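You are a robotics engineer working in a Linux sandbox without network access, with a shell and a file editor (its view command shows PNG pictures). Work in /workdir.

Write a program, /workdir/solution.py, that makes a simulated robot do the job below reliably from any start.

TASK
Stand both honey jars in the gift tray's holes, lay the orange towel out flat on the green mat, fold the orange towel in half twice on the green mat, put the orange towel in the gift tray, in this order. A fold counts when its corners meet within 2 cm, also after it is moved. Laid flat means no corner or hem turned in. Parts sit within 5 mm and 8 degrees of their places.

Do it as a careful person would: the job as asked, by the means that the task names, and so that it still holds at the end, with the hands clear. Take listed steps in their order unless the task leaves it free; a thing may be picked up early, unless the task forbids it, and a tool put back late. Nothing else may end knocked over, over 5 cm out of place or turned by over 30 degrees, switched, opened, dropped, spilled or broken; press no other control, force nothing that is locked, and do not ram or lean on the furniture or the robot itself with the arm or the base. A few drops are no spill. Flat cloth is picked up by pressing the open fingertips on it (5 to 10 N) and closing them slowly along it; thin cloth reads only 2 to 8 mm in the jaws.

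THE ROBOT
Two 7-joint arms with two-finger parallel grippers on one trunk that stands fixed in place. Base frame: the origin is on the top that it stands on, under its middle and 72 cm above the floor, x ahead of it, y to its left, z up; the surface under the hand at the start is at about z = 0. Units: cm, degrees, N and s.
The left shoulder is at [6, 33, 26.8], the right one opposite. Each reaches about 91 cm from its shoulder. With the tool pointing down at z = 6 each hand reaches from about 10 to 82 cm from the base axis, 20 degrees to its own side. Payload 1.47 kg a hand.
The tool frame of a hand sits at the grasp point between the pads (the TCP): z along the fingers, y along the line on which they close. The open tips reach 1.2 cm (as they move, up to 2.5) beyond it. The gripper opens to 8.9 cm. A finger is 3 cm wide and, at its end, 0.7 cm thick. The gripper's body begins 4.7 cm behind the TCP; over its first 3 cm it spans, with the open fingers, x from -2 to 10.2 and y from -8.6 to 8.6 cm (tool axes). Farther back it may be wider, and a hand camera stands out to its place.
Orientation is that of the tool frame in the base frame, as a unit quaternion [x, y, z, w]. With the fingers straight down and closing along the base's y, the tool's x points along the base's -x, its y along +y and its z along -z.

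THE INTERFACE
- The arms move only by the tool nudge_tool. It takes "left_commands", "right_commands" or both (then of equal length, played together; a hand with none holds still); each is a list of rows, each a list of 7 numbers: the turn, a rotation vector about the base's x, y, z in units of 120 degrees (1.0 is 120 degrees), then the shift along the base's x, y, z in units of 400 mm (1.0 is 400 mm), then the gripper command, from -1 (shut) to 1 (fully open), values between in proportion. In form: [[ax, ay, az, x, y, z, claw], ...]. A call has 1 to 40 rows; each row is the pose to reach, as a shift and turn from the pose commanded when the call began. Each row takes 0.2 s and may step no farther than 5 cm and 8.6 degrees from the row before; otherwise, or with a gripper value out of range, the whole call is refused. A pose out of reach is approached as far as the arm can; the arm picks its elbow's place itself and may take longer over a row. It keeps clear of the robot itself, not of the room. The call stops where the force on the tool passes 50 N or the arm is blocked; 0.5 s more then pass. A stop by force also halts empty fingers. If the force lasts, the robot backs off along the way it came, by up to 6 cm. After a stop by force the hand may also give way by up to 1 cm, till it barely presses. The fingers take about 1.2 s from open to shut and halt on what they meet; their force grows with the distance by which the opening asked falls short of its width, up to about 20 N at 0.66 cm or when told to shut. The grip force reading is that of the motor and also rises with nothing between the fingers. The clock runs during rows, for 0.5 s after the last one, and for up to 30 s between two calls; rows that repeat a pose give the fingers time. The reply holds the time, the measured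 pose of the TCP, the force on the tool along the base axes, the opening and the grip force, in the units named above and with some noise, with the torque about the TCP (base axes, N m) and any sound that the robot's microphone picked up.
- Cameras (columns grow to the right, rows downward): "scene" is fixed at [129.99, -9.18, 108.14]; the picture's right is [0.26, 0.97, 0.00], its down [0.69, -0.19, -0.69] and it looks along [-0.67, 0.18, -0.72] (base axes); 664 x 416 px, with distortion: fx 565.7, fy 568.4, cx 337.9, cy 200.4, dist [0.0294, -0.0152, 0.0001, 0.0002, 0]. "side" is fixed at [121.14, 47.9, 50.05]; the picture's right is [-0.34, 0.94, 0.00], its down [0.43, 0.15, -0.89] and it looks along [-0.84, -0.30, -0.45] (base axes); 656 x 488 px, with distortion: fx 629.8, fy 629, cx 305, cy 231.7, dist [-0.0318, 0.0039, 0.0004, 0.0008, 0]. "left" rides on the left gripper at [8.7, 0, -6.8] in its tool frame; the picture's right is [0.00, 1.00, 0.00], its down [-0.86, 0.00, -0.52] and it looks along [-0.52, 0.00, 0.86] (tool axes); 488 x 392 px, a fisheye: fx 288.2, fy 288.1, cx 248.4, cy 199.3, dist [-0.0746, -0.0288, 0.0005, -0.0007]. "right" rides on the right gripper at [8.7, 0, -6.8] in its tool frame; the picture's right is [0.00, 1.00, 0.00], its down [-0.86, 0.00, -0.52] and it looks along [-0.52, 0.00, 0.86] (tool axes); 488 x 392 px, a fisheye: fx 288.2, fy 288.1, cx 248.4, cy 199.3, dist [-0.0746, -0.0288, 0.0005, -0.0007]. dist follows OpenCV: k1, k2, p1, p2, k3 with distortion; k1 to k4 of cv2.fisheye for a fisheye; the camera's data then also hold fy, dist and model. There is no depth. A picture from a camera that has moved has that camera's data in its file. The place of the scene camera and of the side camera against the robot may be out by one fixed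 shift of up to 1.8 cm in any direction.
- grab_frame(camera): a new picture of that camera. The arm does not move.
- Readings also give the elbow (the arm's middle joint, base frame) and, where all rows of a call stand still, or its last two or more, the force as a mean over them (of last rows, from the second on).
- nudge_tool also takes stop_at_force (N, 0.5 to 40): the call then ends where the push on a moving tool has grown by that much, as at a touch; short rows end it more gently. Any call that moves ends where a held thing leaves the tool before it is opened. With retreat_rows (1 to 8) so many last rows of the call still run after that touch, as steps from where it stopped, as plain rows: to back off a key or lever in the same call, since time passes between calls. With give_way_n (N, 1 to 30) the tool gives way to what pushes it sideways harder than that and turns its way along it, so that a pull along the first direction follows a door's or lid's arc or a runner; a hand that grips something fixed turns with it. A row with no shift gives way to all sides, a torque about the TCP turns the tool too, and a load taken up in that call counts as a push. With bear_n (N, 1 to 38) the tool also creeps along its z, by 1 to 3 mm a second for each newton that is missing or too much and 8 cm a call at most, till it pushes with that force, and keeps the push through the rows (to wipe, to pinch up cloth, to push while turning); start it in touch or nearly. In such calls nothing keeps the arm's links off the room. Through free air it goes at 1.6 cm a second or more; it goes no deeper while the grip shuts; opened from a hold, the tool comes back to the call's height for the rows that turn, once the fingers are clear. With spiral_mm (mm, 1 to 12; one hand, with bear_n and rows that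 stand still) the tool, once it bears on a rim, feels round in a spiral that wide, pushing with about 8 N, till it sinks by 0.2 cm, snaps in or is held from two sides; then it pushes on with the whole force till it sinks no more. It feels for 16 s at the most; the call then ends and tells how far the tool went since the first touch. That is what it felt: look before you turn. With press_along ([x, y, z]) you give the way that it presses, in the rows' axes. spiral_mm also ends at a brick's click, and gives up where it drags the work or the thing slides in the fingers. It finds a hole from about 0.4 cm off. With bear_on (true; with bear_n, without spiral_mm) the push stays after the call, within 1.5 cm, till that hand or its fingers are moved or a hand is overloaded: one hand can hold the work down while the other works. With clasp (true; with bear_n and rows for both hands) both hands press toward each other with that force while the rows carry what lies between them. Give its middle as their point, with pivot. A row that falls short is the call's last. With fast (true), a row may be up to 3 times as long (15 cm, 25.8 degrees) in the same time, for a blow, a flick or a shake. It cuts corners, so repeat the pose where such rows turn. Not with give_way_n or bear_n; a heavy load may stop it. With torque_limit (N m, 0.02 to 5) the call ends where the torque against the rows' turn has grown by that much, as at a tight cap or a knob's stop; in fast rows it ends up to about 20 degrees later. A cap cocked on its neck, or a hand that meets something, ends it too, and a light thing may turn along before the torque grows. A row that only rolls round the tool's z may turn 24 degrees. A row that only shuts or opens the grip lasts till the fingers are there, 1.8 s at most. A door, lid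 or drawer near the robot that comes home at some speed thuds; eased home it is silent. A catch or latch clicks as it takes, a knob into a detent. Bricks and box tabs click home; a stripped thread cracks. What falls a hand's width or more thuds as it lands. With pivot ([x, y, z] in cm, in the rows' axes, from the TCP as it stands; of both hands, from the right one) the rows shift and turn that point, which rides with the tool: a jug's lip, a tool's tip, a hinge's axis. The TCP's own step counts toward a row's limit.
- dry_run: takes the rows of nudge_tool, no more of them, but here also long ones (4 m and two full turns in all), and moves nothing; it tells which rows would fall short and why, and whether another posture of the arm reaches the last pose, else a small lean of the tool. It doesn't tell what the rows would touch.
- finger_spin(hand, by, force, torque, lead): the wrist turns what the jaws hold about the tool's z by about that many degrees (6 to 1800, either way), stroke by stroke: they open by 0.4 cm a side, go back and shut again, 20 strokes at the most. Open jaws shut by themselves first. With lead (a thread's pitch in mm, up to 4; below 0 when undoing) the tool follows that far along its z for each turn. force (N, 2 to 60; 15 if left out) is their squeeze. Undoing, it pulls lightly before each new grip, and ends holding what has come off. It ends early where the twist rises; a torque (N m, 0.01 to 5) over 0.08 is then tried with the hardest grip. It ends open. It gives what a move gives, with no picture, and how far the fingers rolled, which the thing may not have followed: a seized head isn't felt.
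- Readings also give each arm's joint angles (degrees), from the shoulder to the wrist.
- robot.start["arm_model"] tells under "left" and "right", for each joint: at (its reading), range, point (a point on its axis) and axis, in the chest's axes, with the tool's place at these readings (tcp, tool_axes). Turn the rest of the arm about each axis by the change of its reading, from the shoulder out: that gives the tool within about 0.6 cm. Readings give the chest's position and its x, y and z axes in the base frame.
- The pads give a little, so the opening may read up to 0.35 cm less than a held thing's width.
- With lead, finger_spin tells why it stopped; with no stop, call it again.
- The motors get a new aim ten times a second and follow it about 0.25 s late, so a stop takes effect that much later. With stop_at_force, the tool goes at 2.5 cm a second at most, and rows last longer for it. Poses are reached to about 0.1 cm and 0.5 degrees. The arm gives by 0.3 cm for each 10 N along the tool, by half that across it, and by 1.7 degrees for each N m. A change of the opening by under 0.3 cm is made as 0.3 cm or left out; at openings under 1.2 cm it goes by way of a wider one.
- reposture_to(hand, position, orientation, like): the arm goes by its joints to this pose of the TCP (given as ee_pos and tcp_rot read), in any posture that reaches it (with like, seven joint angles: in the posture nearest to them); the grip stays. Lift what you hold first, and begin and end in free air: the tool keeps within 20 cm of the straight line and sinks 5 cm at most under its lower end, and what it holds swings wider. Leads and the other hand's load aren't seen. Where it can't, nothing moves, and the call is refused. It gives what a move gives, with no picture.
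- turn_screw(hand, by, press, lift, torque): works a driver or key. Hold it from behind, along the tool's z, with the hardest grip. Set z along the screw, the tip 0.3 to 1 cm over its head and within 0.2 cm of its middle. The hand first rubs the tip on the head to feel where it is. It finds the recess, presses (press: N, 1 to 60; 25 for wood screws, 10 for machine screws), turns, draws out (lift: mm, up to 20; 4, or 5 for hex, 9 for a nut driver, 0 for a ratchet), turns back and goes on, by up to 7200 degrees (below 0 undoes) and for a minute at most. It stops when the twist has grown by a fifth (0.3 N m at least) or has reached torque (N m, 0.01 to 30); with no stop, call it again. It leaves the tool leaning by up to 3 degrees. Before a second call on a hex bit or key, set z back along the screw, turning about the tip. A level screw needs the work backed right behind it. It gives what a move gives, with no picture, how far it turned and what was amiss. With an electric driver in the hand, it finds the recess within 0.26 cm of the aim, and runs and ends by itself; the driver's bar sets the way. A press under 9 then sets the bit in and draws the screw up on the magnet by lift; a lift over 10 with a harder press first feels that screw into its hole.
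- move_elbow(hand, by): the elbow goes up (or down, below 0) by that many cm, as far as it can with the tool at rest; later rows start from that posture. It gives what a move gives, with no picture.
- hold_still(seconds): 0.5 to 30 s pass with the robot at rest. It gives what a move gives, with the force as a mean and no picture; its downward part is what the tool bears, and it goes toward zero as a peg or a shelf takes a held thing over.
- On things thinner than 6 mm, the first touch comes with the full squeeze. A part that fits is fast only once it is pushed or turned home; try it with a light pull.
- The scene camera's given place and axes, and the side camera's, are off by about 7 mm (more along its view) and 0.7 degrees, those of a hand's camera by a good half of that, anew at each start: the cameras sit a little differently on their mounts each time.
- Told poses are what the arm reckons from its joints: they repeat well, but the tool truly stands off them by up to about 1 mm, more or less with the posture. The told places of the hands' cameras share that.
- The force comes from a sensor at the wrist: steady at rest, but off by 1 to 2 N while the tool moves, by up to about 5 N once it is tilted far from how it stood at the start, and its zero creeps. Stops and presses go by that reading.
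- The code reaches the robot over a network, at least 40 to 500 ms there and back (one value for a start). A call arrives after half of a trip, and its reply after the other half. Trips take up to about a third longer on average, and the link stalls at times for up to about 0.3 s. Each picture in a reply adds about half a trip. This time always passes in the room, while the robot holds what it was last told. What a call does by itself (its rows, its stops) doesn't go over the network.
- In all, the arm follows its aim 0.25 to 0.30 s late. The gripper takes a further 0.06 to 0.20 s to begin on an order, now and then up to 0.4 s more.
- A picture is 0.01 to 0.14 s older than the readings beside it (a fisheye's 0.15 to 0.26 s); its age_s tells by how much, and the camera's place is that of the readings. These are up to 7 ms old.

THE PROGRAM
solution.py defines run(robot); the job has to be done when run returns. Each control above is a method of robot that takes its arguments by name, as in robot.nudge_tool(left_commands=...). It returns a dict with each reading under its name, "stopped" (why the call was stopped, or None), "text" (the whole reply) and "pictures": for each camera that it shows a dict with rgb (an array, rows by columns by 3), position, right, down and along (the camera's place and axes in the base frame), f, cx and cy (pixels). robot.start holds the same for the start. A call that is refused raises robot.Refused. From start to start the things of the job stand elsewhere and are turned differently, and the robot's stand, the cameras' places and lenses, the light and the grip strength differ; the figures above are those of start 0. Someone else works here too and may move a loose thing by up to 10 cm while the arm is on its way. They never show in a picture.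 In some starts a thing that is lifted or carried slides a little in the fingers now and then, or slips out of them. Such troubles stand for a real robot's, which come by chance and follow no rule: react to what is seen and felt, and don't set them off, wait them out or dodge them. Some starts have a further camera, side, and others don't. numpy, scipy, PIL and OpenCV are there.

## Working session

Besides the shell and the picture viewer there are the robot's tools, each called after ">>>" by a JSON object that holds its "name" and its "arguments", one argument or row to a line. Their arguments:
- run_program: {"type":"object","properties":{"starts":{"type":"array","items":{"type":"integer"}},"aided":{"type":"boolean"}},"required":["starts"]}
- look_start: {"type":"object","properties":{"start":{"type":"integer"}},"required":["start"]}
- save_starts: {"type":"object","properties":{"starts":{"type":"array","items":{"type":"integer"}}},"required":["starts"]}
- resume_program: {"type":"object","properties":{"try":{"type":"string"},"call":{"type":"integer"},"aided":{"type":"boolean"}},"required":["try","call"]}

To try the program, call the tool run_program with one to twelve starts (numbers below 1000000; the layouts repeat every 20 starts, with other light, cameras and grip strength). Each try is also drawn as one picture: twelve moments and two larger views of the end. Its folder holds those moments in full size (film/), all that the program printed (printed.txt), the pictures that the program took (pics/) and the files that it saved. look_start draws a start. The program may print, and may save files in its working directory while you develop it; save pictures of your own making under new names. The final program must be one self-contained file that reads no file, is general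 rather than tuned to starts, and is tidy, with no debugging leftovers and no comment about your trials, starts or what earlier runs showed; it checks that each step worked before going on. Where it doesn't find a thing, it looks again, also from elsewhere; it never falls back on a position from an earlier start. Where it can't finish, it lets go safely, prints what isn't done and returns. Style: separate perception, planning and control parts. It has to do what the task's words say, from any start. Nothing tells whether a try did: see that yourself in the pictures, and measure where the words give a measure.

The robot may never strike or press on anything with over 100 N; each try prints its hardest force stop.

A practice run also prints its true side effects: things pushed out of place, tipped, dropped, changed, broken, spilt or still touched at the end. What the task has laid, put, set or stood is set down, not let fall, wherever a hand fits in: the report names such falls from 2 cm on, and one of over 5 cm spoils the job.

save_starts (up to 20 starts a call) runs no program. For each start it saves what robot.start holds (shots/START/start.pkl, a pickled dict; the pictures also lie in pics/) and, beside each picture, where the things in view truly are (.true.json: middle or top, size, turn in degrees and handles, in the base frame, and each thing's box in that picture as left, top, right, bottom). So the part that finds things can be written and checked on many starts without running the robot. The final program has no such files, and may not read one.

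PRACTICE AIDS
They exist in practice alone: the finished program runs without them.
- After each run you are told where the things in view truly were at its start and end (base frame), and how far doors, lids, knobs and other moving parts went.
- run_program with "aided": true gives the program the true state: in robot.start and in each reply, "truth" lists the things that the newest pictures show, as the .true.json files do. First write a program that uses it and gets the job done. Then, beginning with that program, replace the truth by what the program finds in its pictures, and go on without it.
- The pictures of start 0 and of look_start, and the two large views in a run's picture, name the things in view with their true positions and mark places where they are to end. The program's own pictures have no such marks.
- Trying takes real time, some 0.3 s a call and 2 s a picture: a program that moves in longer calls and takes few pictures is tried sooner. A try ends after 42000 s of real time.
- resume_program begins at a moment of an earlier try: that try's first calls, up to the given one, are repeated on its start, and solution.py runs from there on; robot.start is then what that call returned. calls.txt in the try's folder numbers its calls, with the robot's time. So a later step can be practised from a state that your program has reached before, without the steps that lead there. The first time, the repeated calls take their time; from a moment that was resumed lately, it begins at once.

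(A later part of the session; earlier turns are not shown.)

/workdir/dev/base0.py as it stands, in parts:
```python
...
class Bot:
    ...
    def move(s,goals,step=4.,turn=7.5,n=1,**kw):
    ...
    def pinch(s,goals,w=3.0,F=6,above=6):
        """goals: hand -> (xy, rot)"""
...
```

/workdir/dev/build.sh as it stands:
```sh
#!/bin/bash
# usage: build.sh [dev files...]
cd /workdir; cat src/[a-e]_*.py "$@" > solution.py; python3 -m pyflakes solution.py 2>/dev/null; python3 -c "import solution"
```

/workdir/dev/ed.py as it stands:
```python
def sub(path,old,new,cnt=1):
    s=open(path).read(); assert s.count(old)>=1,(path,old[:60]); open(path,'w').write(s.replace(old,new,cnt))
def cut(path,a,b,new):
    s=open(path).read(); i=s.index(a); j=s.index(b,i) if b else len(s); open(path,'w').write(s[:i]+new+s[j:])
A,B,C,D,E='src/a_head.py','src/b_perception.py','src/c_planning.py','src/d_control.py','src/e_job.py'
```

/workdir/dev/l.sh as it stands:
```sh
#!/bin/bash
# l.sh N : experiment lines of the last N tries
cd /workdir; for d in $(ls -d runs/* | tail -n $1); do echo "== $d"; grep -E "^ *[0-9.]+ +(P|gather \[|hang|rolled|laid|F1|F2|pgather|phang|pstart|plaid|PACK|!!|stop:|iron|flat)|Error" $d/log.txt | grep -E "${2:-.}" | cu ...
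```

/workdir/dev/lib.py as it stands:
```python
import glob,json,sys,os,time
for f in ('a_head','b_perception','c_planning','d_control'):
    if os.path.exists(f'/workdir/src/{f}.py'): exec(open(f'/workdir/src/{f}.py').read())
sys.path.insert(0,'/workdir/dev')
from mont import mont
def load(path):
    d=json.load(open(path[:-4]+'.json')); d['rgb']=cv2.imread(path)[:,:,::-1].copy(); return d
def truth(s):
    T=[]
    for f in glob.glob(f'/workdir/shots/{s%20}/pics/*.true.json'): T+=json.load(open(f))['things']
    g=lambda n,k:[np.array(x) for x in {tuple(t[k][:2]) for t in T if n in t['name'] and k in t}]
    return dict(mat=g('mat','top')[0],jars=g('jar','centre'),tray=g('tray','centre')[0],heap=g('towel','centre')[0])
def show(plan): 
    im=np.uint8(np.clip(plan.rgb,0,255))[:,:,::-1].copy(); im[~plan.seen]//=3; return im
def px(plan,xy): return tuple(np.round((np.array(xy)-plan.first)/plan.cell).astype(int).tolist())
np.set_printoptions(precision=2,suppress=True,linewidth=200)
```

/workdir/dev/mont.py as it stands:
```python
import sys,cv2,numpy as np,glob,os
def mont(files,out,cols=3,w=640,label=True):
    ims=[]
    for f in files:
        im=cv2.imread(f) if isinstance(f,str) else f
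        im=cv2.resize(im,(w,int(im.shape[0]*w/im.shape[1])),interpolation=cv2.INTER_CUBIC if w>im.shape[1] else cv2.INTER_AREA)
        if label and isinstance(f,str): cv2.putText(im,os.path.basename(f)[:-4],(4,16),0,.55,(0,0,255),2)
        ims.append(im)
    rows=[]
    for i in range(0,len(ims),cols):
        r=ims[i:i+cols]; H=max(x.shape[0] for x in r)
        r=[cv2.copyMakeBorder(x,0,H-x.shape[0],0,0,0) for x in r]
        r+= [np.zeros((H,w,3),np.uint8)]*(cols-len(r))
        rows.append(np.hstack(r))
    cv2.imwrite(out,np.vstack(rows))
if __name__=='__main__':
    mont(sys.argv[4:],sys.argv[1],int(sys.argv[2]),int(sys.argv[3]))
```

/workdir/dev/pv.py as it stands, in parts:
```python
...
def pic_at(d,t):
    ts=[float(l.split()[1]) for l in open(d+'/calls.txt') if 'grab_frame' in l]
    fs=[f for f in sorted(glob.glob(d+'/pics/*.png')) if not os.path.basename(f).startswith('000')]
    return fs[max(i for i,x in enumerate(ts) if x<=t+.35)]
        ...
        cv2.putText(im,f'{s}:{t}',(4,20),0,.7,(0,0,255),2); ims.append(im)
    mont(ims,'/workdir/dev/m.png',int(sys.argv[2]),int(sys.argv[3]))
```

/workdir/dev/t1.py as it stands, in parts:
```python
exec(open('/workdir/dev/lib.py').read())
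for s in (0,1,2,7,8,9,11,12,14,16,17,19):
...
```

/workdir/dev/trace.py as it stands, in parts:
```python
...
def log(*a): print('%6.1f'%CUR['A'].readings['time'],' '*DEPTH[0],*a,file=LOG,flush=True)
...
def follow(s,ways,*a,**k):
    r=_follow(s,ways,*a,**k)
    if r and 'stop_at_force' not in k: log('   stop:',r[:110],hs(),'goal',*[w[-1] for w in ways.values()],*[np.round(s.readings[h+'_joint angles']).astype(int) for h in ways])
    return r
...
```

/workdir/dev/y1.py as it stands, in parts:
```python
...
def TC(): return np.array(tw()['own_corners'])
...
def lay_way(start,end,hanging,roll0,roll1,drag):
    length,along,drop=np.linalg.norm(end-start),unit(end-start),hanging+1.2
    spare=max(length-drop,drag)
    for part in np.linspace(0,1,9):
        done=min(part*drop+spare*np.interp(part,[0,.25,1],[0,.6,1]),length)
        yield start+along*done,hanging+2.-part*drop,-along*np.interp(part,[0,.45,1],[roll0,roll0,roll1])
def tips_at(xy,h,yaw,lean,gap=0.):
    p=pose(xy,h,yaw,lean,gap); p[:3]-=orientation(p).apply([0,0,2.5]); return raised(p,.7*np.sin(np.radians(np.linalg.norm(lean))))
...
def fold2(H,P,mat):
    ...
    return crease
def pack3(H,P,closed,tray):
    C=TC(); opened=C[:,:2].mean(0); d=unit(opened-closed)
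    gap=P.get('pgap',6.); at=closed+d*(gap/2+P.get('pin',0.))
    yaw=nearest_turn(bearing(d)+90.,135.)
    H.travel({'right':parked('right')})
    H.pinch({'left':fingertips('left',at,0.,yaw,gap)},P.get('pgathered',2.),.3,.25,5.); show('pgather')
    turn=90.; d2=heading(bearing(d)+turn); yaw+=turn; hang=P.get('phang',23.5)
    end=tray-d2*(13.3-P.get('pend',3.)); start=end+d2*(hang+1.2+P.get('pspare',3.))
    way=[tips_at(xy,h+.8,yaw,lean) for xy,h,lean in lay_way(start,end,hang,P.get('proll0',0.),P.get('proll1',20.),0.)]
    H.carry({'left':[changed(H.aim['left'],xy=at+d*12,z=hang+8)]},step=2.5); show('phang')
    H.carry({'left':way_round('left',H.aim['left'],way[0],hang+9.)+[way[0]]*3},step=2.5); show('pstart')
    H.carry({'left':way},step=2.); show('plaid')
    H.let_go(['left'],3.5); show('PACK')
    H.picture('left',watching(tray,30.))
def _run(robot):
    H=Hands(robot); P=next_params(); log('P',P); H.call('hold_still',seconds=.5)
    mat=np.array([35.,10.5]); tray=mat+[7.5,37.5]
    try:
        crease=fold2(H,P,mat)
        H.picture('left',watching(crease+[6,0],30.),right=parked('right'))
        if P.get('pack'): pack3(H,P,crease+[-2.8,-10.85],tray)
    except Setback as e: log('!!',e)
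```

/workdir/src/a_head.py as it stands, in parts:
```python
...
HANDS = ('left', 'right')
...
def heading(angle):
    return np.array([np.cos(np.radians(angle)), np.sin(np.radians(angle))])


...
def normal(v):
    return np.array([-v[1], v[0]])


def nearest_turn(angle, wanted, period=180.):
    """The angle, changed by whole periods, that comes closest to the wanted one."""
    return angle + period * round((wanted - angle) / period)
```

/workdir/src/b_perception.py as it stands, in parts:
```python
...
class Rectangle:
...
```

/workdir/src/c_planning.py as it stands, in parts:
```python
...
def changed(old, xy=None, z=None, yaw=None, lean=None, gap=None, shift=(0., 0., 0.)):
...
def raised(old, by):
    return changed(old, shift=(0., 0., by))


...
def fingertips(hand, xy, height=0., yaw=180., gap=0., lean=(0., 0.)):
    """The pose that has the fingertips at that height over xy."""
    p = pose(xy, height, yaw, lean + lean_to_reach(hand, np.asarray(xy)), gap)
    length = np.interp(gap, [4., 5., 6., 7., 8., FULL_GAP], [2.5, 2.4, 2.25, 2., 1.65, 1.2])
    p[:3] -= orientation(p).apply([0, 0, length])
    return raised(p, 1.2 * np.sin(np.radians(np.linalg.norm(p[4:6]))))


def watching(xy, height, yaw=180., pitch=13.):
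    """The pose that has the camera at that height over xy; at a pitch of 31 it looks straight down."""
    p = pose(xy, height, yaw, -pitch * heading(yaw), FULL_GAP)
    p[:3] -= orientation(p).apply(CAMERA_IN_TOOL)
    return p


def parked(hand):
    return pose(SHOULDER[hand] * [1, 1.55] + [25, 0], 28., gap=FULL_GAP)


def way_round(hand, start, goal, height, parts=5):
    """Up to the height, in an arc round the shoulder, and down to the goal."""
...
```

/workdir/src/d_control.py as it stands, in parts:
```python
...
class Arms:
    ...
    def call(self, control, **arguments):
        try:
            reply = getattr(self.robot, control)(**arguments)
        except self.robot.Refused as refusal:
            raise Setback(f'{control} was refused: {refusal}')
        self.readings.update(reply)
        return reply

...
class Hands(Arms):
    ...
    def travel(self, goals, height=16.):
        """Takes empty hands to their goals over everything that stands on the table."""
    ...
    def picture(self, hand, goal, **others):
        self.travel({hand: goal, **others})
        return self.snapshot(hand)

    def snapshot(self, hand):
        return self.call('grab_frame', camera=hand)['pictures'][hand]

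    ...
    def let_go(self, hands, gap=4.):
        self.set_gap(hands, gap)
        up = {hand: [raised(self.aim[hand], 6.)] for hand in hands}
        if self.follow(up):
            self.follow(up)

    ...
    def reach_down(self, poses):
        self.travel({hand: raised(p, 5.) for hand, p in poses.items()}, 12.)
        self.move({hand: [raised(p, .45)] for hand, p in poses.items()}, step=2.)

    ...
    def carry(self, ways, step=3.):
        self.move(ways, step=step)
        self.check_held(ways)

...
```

View /workdir/runs/034_start1/film.png

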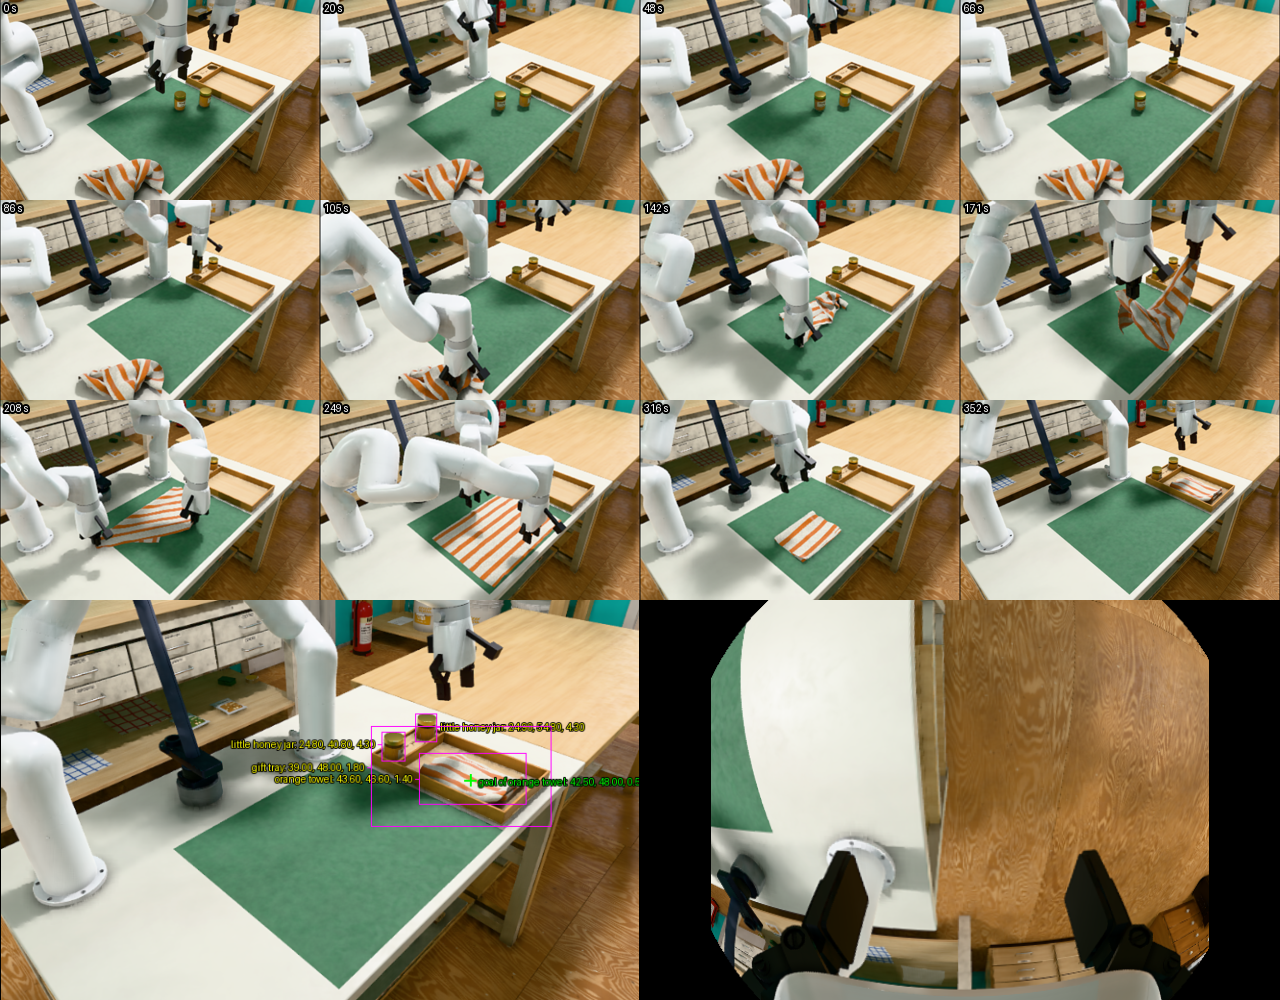

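```bash
cd /workdir
python3 - <<'EOF'
exec(open('dev/ed.py').read())
cut('dev/y1.py','def pack3','def _run','''def pack2(H,P,out,turn,tray):
    """out: bearing from the packet's middle to its open corner"""
    C=TC(); d=heading(out); side=normal(d); along=C[:,:2]@d
    gap=P.get('pgap',6.)
    edge=along.max()+.3 if P.get('scoop') else along.min()-P.get('pin',2.)
    at=d*(edge-gap/2)+side*np.mean(C[:,:2]@side)
    yaw=nearest_turn(out+90.,190.-turn/2)
    H.travel({'right':parked('right')})
    H.pinch({'left':fingertips('left',at,0.,yaw,gap)},P.get('pgathered',2.),P.get('prise',.3),.25,P.get('pforce',5.)); show('pgather')
    d2=heading(out+turn); yaw+=turn; used=np.mean(along)-(edge-gap); hang=26.6-used
    end=tray+d2*(13.3-used+P.get('pend',gap/2)); start=end-d2*(hang+1.2+P.get('pspare',3.))
    way=[tips_at(xy,h+.8,yaw,lean) for xy,h,lean in lay_way(start,end,hang,P.get('proll0',0.),P.get('proll1',0.),0.)]
    H.carry({'left':[changed(H.aim['left'],xy=at-d*14,z=hang+8)]},step=2.5); show('phang')
    H.carry({'left':way_round('left',H.aim['left'],way[0],hang+9.)+[way[0]]*3},step=2.5); show('pstart')
    H.carry({'left':way},step=2.); show('plaid')
    if P.get('flatten'):
        H.move({'left':[changed(H.aim['left'],z=3.6)]})
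        H.follow({'left':[H.aim['left']]*2},bear_n=P['flatten'])
        H.follow({'left':[changed(H.aim['left'],gap=g) for g in np.linspace(.6,gap,7)]},bear_n=P['flatten'])
        H.move({'left':[raised(H.aim['left'],6.)]})
    else: H.let_go(['left'],3.)
    show('PACK')
    H.picture('left',watching(tray,27.))
''')
cut('dev/y1.py','    try:\n        crease','','''    try:
        if 'offset' in P:
            crease=fold2(H,P,mat)
            H.picture('left',watching(crease+[6,0],27.),right=parked('right'))
        else: pack2(H,P,125.,-90.,tray)
    except Setback as e: log('!!',e)
''')
EOF
echo '[{"pin":1.8,"pgap":6,"flatten":4},{"scoop":1,"pgap":7}]' > dev/queue.json
cat > dev/lp.py <<'EOF'
"""lp.py N cols w : the last picture of each of the last N tries"""
exec(open('/workdir/dev/lib.py').read())
ims=[]
for d in sorted(glob.glob('/workdir/runs/*'))[-int(sys.argv[1]):]:
    im=cv2.imread(sorted(glob.glob(d+'/pics/*.png'))[-1])[:270,70:430].copy(); cv2.putText(im,d.split('/')[-1],(4,16),0,.5,(0,0,255),1); ims.append(im)
mont(ims,'/workdir/dev/m.png',int(sys.argv[2]),int(sys.argv[3]))
EOF
dev/build.sh dev/trace.py dev/y1.py
```

```text
(no output)
```

>>> {"name": "resume_program", "arguments": {
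  "try": "033_start1",
  "call": 130,
  "aided": true
}}

```text
start 1: the program ran to its end; ended at 349 s after 16 calls; force stops 0; side effects: none; picture: runs/035_start1/film.png
truly, at the start (base frame, cm): little honey jar middle [32.7, 19.0, 3.8], turned 65.0 degrees; little honey jar middle [39.1, 28.3, 3.8], turned 114.0 degrees; orange towel middle [44.5, -22.0, 2.1], its own corners [[33.7, -31.2, 0.6], [35.2, -22.8, 0.1], [56.4, -16.7, 0.7], [40.2, -26.2, 5.6]], 20% lying open; green mat top [35.0, 10.5, 0.0], turned 90.0 degrees; gift tray top [42.5, 48.0, 0.5], turned 90.0 degrees; gift tray middle [39.0, 48.0, 1.8], turned 90.0 degrees
truly, at the end (base frame, cm): little honey jar middle [24.8, 40.8, 4.3], turned 114.0 degrees; little honey jar middle [24.9, 54.8, 4.3], turned 157.0 degrees; orange towel middle [41.4, 42.4, 2.5], its own corners [[39.3, 36.9, 0.3], [46.9, 52.9, 0.6], [52.0, 54.6, 0.6], [45.9, 36.0, 1.2]], 27% lying open; green mat top [35.0, 10.5, 0.0], turned 90.0 degrees; gift tray top [42.5, 48.0, 0.5], turned 90.0 degrees; gift tray middle [39.0, 48.0, 1.8], turned 90.0 degrees
```

>>> {"name": "resume_program", "arguments": {
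  "try": "033_start1",
  "call": 130,
  "aided": true
}}

```text
start 1: the program ran to its end; ended at 346 s after 14 calls; force stops 0; side effects: none; picture: runs/036_start1/film.png
truly, at the start (base frame, cm): little honey jar middle [32.7, 19.0, 3.8], turned 65.0 degrees; little honey jar middle [39.1, 28.3, 3.8], turned 114.0 degrees; orange towel middle [44.5, -22.0, 2.1], its own corners [[33.7, -31.2, 0.6], [35.2, -22.8, 0.1], [56.4, -16.7, 0.7], [40.2, -26.2, 5.6]], 20% lying open; green mat top [35.0, 10.5, 0.0], turned 90.0 degrees; gift tray top [42.5, 48.0, 0.5], turned 90.0 degrees; gift tray middle [39.0, 48.0, 1.8], turned 90.0 degrees
truly, at the end (base frame, cm): little honey jar middle [24.8, 40.8, 4.3], turned 114.0 degrees; little honey jar middle [24.9, 54.8, 4.3], turned 157.0 degrees; orange towel middle [43.7, 47.7, 2.0], its own corners [[51.1, 56.8, 1.8], [53.7, 55.1, 0.6], [55.2, 55.8, 0.9], [43.5, 30.5, 0.1]], 31% lying open; green mat top [35.0, 10.5, 0.0], turned 90.0 degrees; gift tray top [42.5, 48.0, 0.5], turned 90.0 degrees; gift tray middle [39.0, 48.0, 1.8], turned 90.0 degrees
```

```bash
cd /workdir && dev/l.sh 2; python3 dev/lp.py 2 2 600
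```

```text
== runs/035_start1
 312.7  P {'pin': 1.8, 'pgap': 6, 'flatten': 4}
 326.2  pgather [[30.4,11.8,0.1],[32.8,9.8,0.5],[32.5,9.7,1.0],[33.4,12.2,0.1]] max 3.1 o 0.24 top 5.0 w 0.41 8.88
 329.0  phang [[43.9,10.1,1.3],[41.3,-2.2,20.6],[40.4,-1.9,21.4],[49.2,3.9,0.1]] max 23.8 o 0.15 top 25.8 w 0.41 8.88
 335.2  pstart [[39.3,36.9,0.3],[31.8,41.6,18.3],[32.3,42.1,19.3],[41.6,35.2,1.7]] max 21.1 o 0.18 top 23.3 w 0.36 8.88
 339.6  plaid [[39.3,36.9,0.3],[47.7,53.2,0.6],[50.7,54.6,0.6],[45.9,35.7,1.3]] max 21.1 o 0.26 top 5.6 w 0.36 8.88
 345.6  PACK [[39.3,36.9,0.3],[46.9,52.9,0.6],[52.0,54.6,0.6],[45.9,36.0,1.2]] max 21.8 o 0.27 top 5.7 w 5.95 8.88
== runs/036_start1
 312.7  P {'scoop': 1, 'pgap': 7}
 327.1  pgather [[31.2,9.8,1.1],[33.3,10.7,3.2],[34.3,11.4,7.5],[31.8,14.3,0.5]] max 8.0 o 0.24 top 7.5 w 0.36 8.88
 329.9  phang [[39.0,-1.6,24.5],[41.1,-0.7,26.6],[42.0,0.0,31.0],[43.0,4.5,2.0]] max 29.4 o 0.12 top 31.0 w 0.36 8.88
 335.7  pstart [[30.4,41.7,21.6],[31.3,39.8,23.8],[31.9,39.0,28.2],[40.1,34.3,0.1]] max 29.6 o 0.15 top 28.2 w 0.36 8.88
 340.1  plaid [[50.0,56.1,0.6],[51.6,53.9,2.2],[52.2,53.1,6.6],[43.6,30.5,0.1]] max 26.4 o 0.29 top 6.6 w 0.36 8.88
 342.1  PACK [[50.9,56.7,1.7],[53.7,55.2,0.7],[55.2,55.8,1.3],[43.5,30.5,0.1]] max 27.9 o 0.31 top 6.0 w 2.95 8.88
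```

View /workdir/dev/m.png

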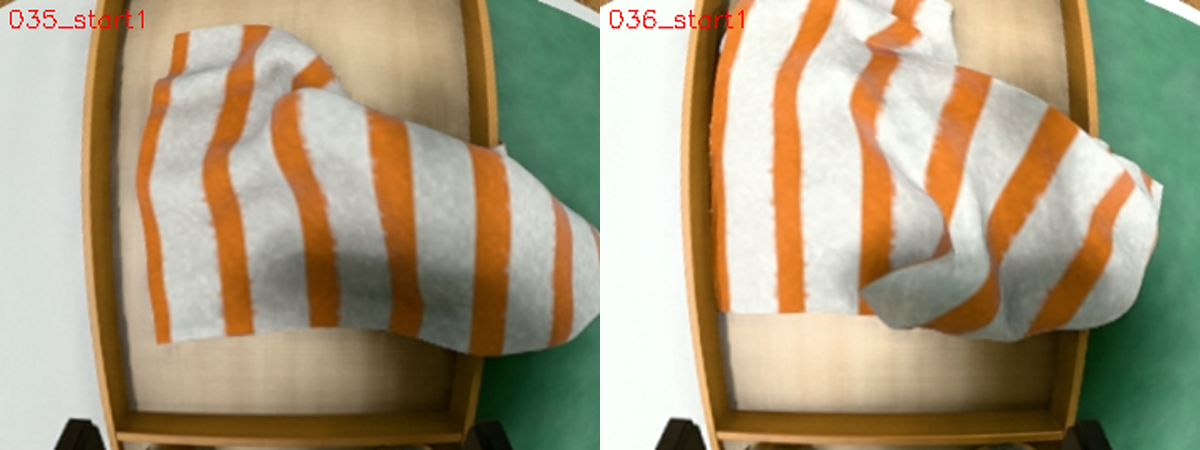

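```bash
cd /workdir
python3 - <<'EOF'
exec(open('dev/ed.py').read())
cut('dev/y1.py','def pack2','def _run','''def packd(H,P,packet,tray):
    """packet: its own +x is toward the spine"""
    place=Rectangle(np.array([tray[0]-2,tray[1]-33.]),90.,packet.size)
    spots={'left':(1.,8.),'right':(1.,-8.)}
    H.reach_down({h:fingertips(h,packet.place(*s),0.,90.) for h,s in spots.items()})
    H.follow({h:[H.aim[h]]+[fingertips(h,Rectangle(packet.middle+(place.middle-packet.middle)*k,90.*k,0).place(*s),.3,90.+90*k) for k in np.linspace(0,1,10)[1:]] for h,s in spots.items()},step=1.,bear_n=3.)
    H.move({h:[raised(H.aim[h],6.)] for h in HANDS}); show('flat')
def packe(H,P,tray):
    C=TC(); spine=np.array([C[:,0].mean()+10.8,C[:,1].mean()+15.2]); gap=P.get('pgap',7.8)
    H.travel({'right':watching(spine+[2,-22],20.,270.,-18.)})
    shot=lambda: P.get('pics') and (H.snapshot('right'),H.snapshot('scene'))
    at=spine-[0,P.get('pin',3.2)]
    H.pinch({'left':fingertips('left',at,0.,180.,gap)},P.get('pgathered',3.),.3,.25,5.); show('pgather'); shot()
    rim=tray[1]-10.6
    for y,h,roll in P['way']:
        H.carry({'left':[tips_at((tray[0],rim+y),h,180.,(0,-roll))]},step=P.get('step',2.)); show('plaid'); shot()
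    H.let_go(['left'],3.)
    show('PACK')
    H.picture('left',watching(tray,27.))
''')
sub('dev/y1.py',"else: pack2(H,P,125.,-90.,tray)","""else:
            if P.get('turn'): packd(H,P,Rectangle(np.array([39.,2.3]),0.,np.array([16,21.7])),tray); H.call('hold_still',seconds=.5)
            packe(H,P,tray)""")
EOF
echo '[{"turn":1,"pics":1,"way":[[-9,6,20],[-3,10,30],[3,11,40],[8,8,40],[13,5,35],[15.5,1.8,20]]}]' > dev/queue.json
dev/build.sh dev/trace.py dev/y1.py
```

```text
(no output)
```

>>> {"name": "resume_program", "arguments": {
  "try": "033_start1",
  "call": 130,
  "aided": true
}}

```text
start 1: the program ran to its end; ended at 357 s after 36 calls; force stops 0; side effects: none; picture: runs/037_start1/film.png
truly, at the start (base frame, cm): little honey jar middle [32.7, 19.0, 3.8], turned 65.0 degrees; little honey jar middle [39.1, 28.3, 3.8], turned 114.0 degrees; orange towel middle [44.5, -22.0, 2.1], its own corners [[33.7, -31.2, 0.6], [35.2, -22.8, 0.1], [56.4, -16.7, 0.7], [40.2, -26.2, 5.6]], 20% lying open; green mat top [35.0, 10.5, 0.0], turned 90.0 degrees; gift tray top [42.5, 48.0, 0.5], turned 90.0 degrees; gift tray middle [39.0, 48.0, 1.8], turned 90.0 degrees
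truly, at the end (base frame, cm): little honey jar middle [24.8, 40.8, 4.3], turned 114.0 degrees; little honey jar middle [24.9, 54.8, 4.3], turned 157.0 degrees; orange towel middle [42.1, 48.6, 1.3], its own corners [[32.3, 42.2, 0.9], [32.2, 43.8, 1.0], [32.1, 43.8, 1.8], [32.7, 38.9, 0.6]], 26% lying open; green mat top [35.0, 10.5, 0.0], turned 90.0 degrees; gift tray top [42.5, 48.0, 0.5], turned 90.0 degrees; gift tray middle [39.0, 48.0, 1.8], turned 90.0 degrees
```

```bash
cd /workdir && dev/l.sh 1; grep hold_still runs/037_start1/calls.txt; cat > dev/sq.py <<'EOF'
"""sq.py cam cols w x0 y0 x1 y1 : all pictures of a camera in the last try"""
exec(open('/workdir/dev/lib.py').read())
d=sorted(glob.glob('/workdir/runs/*'))[-1]; x0,y0,x1,y1=map(int,sys.argv[4:8])
fs=[f for f in sorted(glob.glob(d+f'/pics/*{sys.argv[1]}.png')) if '/000' not in f]
mont([cv2.imread(f)[y0:y1,x0:x1].copy() for f in fs[-int((sys.argv+[99])[8]):]],'/workdir/dev/m.png',int(sys.argv[2]),int(sys.argv[3]))
EOF
python3 dev/sq.py right 4 380 94 20 394 260 7
```

```text
== runs/037_start1
 312.7  P {'turn': 1, 'pics': 1, 'way': [[-9, 6, 20], [-3, 10, 30], [3, 11, 40], [8, 8, 40], [13, 5, 35], [15.5, 1.8, 20]]}
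 327.0  flat [[29.8,5.9,0.4],[29.5,7.4,0.7],[29.5,7.4,1.5],[29.5,9.0,0.1]] max 3.1 o 0.26 top 2.5 w 0.00 0.00
 343.2  pgather [[30.1,8.6,0.4],[30.2,10.3,0.7],[30.3,10.4,1.5],[29.9,11.7,0.1]] max 3.1 o 0.22 top 5.7 w 1.37 8.83
 345.2  plaid [[32.0,20.1,0.4],[32.2,21.8,0.4],[32.2,21.7,1.2],[31.8,21.0,0.1]] max 1.8 o 0.2 top 9.3 w 1.39 8.83
 346.8  plaid [[32.7,31.7,0.4],[33.0,33.1,1.0],[32.9,32.5,1.3],[32.7,28.7,0.1]] max 4.5 o 0.15 top 13.3 w 1.39 8.83
 348.4  plaid [[32.7,34.8,1.7],[32.9,36.0,3.2],[32.9,35.5,3.7],[32.9,32.8,0.1]] max 4.5 o 0.17 top 14.1 w 1.39 8.83
 349.8  plaid [[32.5,35.9,4.0],[32.5,37.6,4.2],[32.6,37.6,5.0],[32.6,33.8,1.0]] max 5.5 o 0.22 top 11.2 w 1.39 8.83
 351.2  plaid [[32.4,41.5,0.9],[32.4,43.3,1.1],[32.4,43.4,1.9],[32.5,38.3,0.8]] max 5.2 o 0.23 top 8.3 w 1.39 8.83
 352.6  plaid [[32.3,42.2,0.9],[32.2,43.8,1.1],[32.1,43.9,1.9],[32.7,39.0,0.6]] max 5.1 o 0.24 top 5.3 w 1.39 8.83
 355.0  PACK [[32.3,42.2,0.9],[32.2,43.8,1.0],[32.1,43.8,1.8],[32.7,38.9,0.6]] max 5.1 o 0.26 top 3.7 w 3.00 8.83
131 313.8 s hold_still
136 328.0 s hold_still
```

View /workdir/dev/m.png

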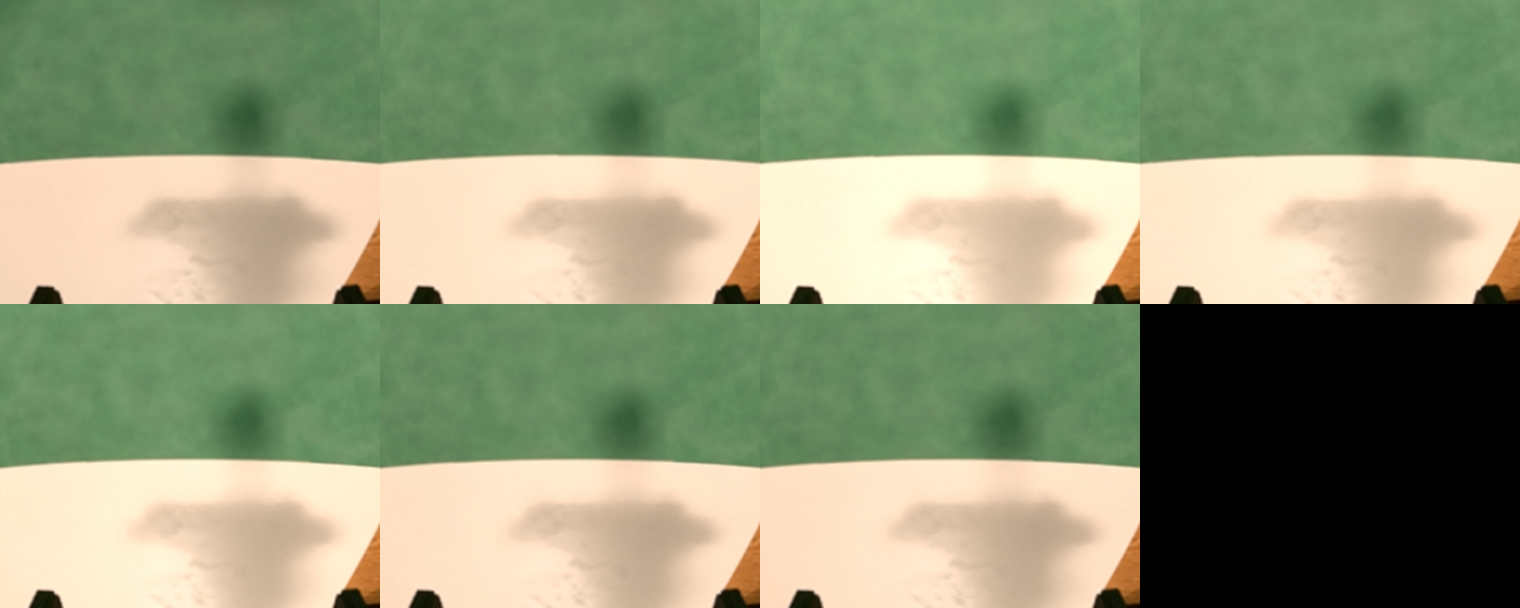

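```bash
cd /workdir && ls && wc -l src/*.py dev/*.py
```

```text
data.jsonl
dev
log.txt
pics
runs
shots
solution.py
src
start0
    55 src/a_head.py
   307 src/b_perception.py
   142 src/c_planning.py
   205 src/d_control.py
   319 src/e_job.py
   167 dev/base0.py
    22 dev/cam.py
    21 dev/e1.py
    12 dev/e10.py
    20 dev/e11.py
    21 dev/e12.py
    14 dev/e13.py
    21 dev/e14.py
    15 dev/e15.py
    13 dev/e16.py
    19 dev/e17.py
    26 dev/e2.py
    21 dev/e3.py
    18 dev/e4.py
    16 dev/e5.py
    32 dev/e6.py
    27 dev/e7.py
    17 dev/e8.py
    14 dev/e9.py
     5 dev/ed.py
    16 dev/lib.py
     6 dev/lp.py
    17 dev/mont.py
    17 dev/pv.py
    33 dev/s.py
    17 dev/s2.py
     5 dev/sq.py
    14 dev/st.py
    16 dev/t1.py
    11 dev/t2.py
    26 dev/t3.py
    14 dev/t4.py
    10 dev/t5.py
    81 dev/trace.py
    51 dev/x1.py
    39 dev/x2.py
    17 dev/x3.py
    65 dev/y1.py
    11 dev/zc.py
  2015 total
```

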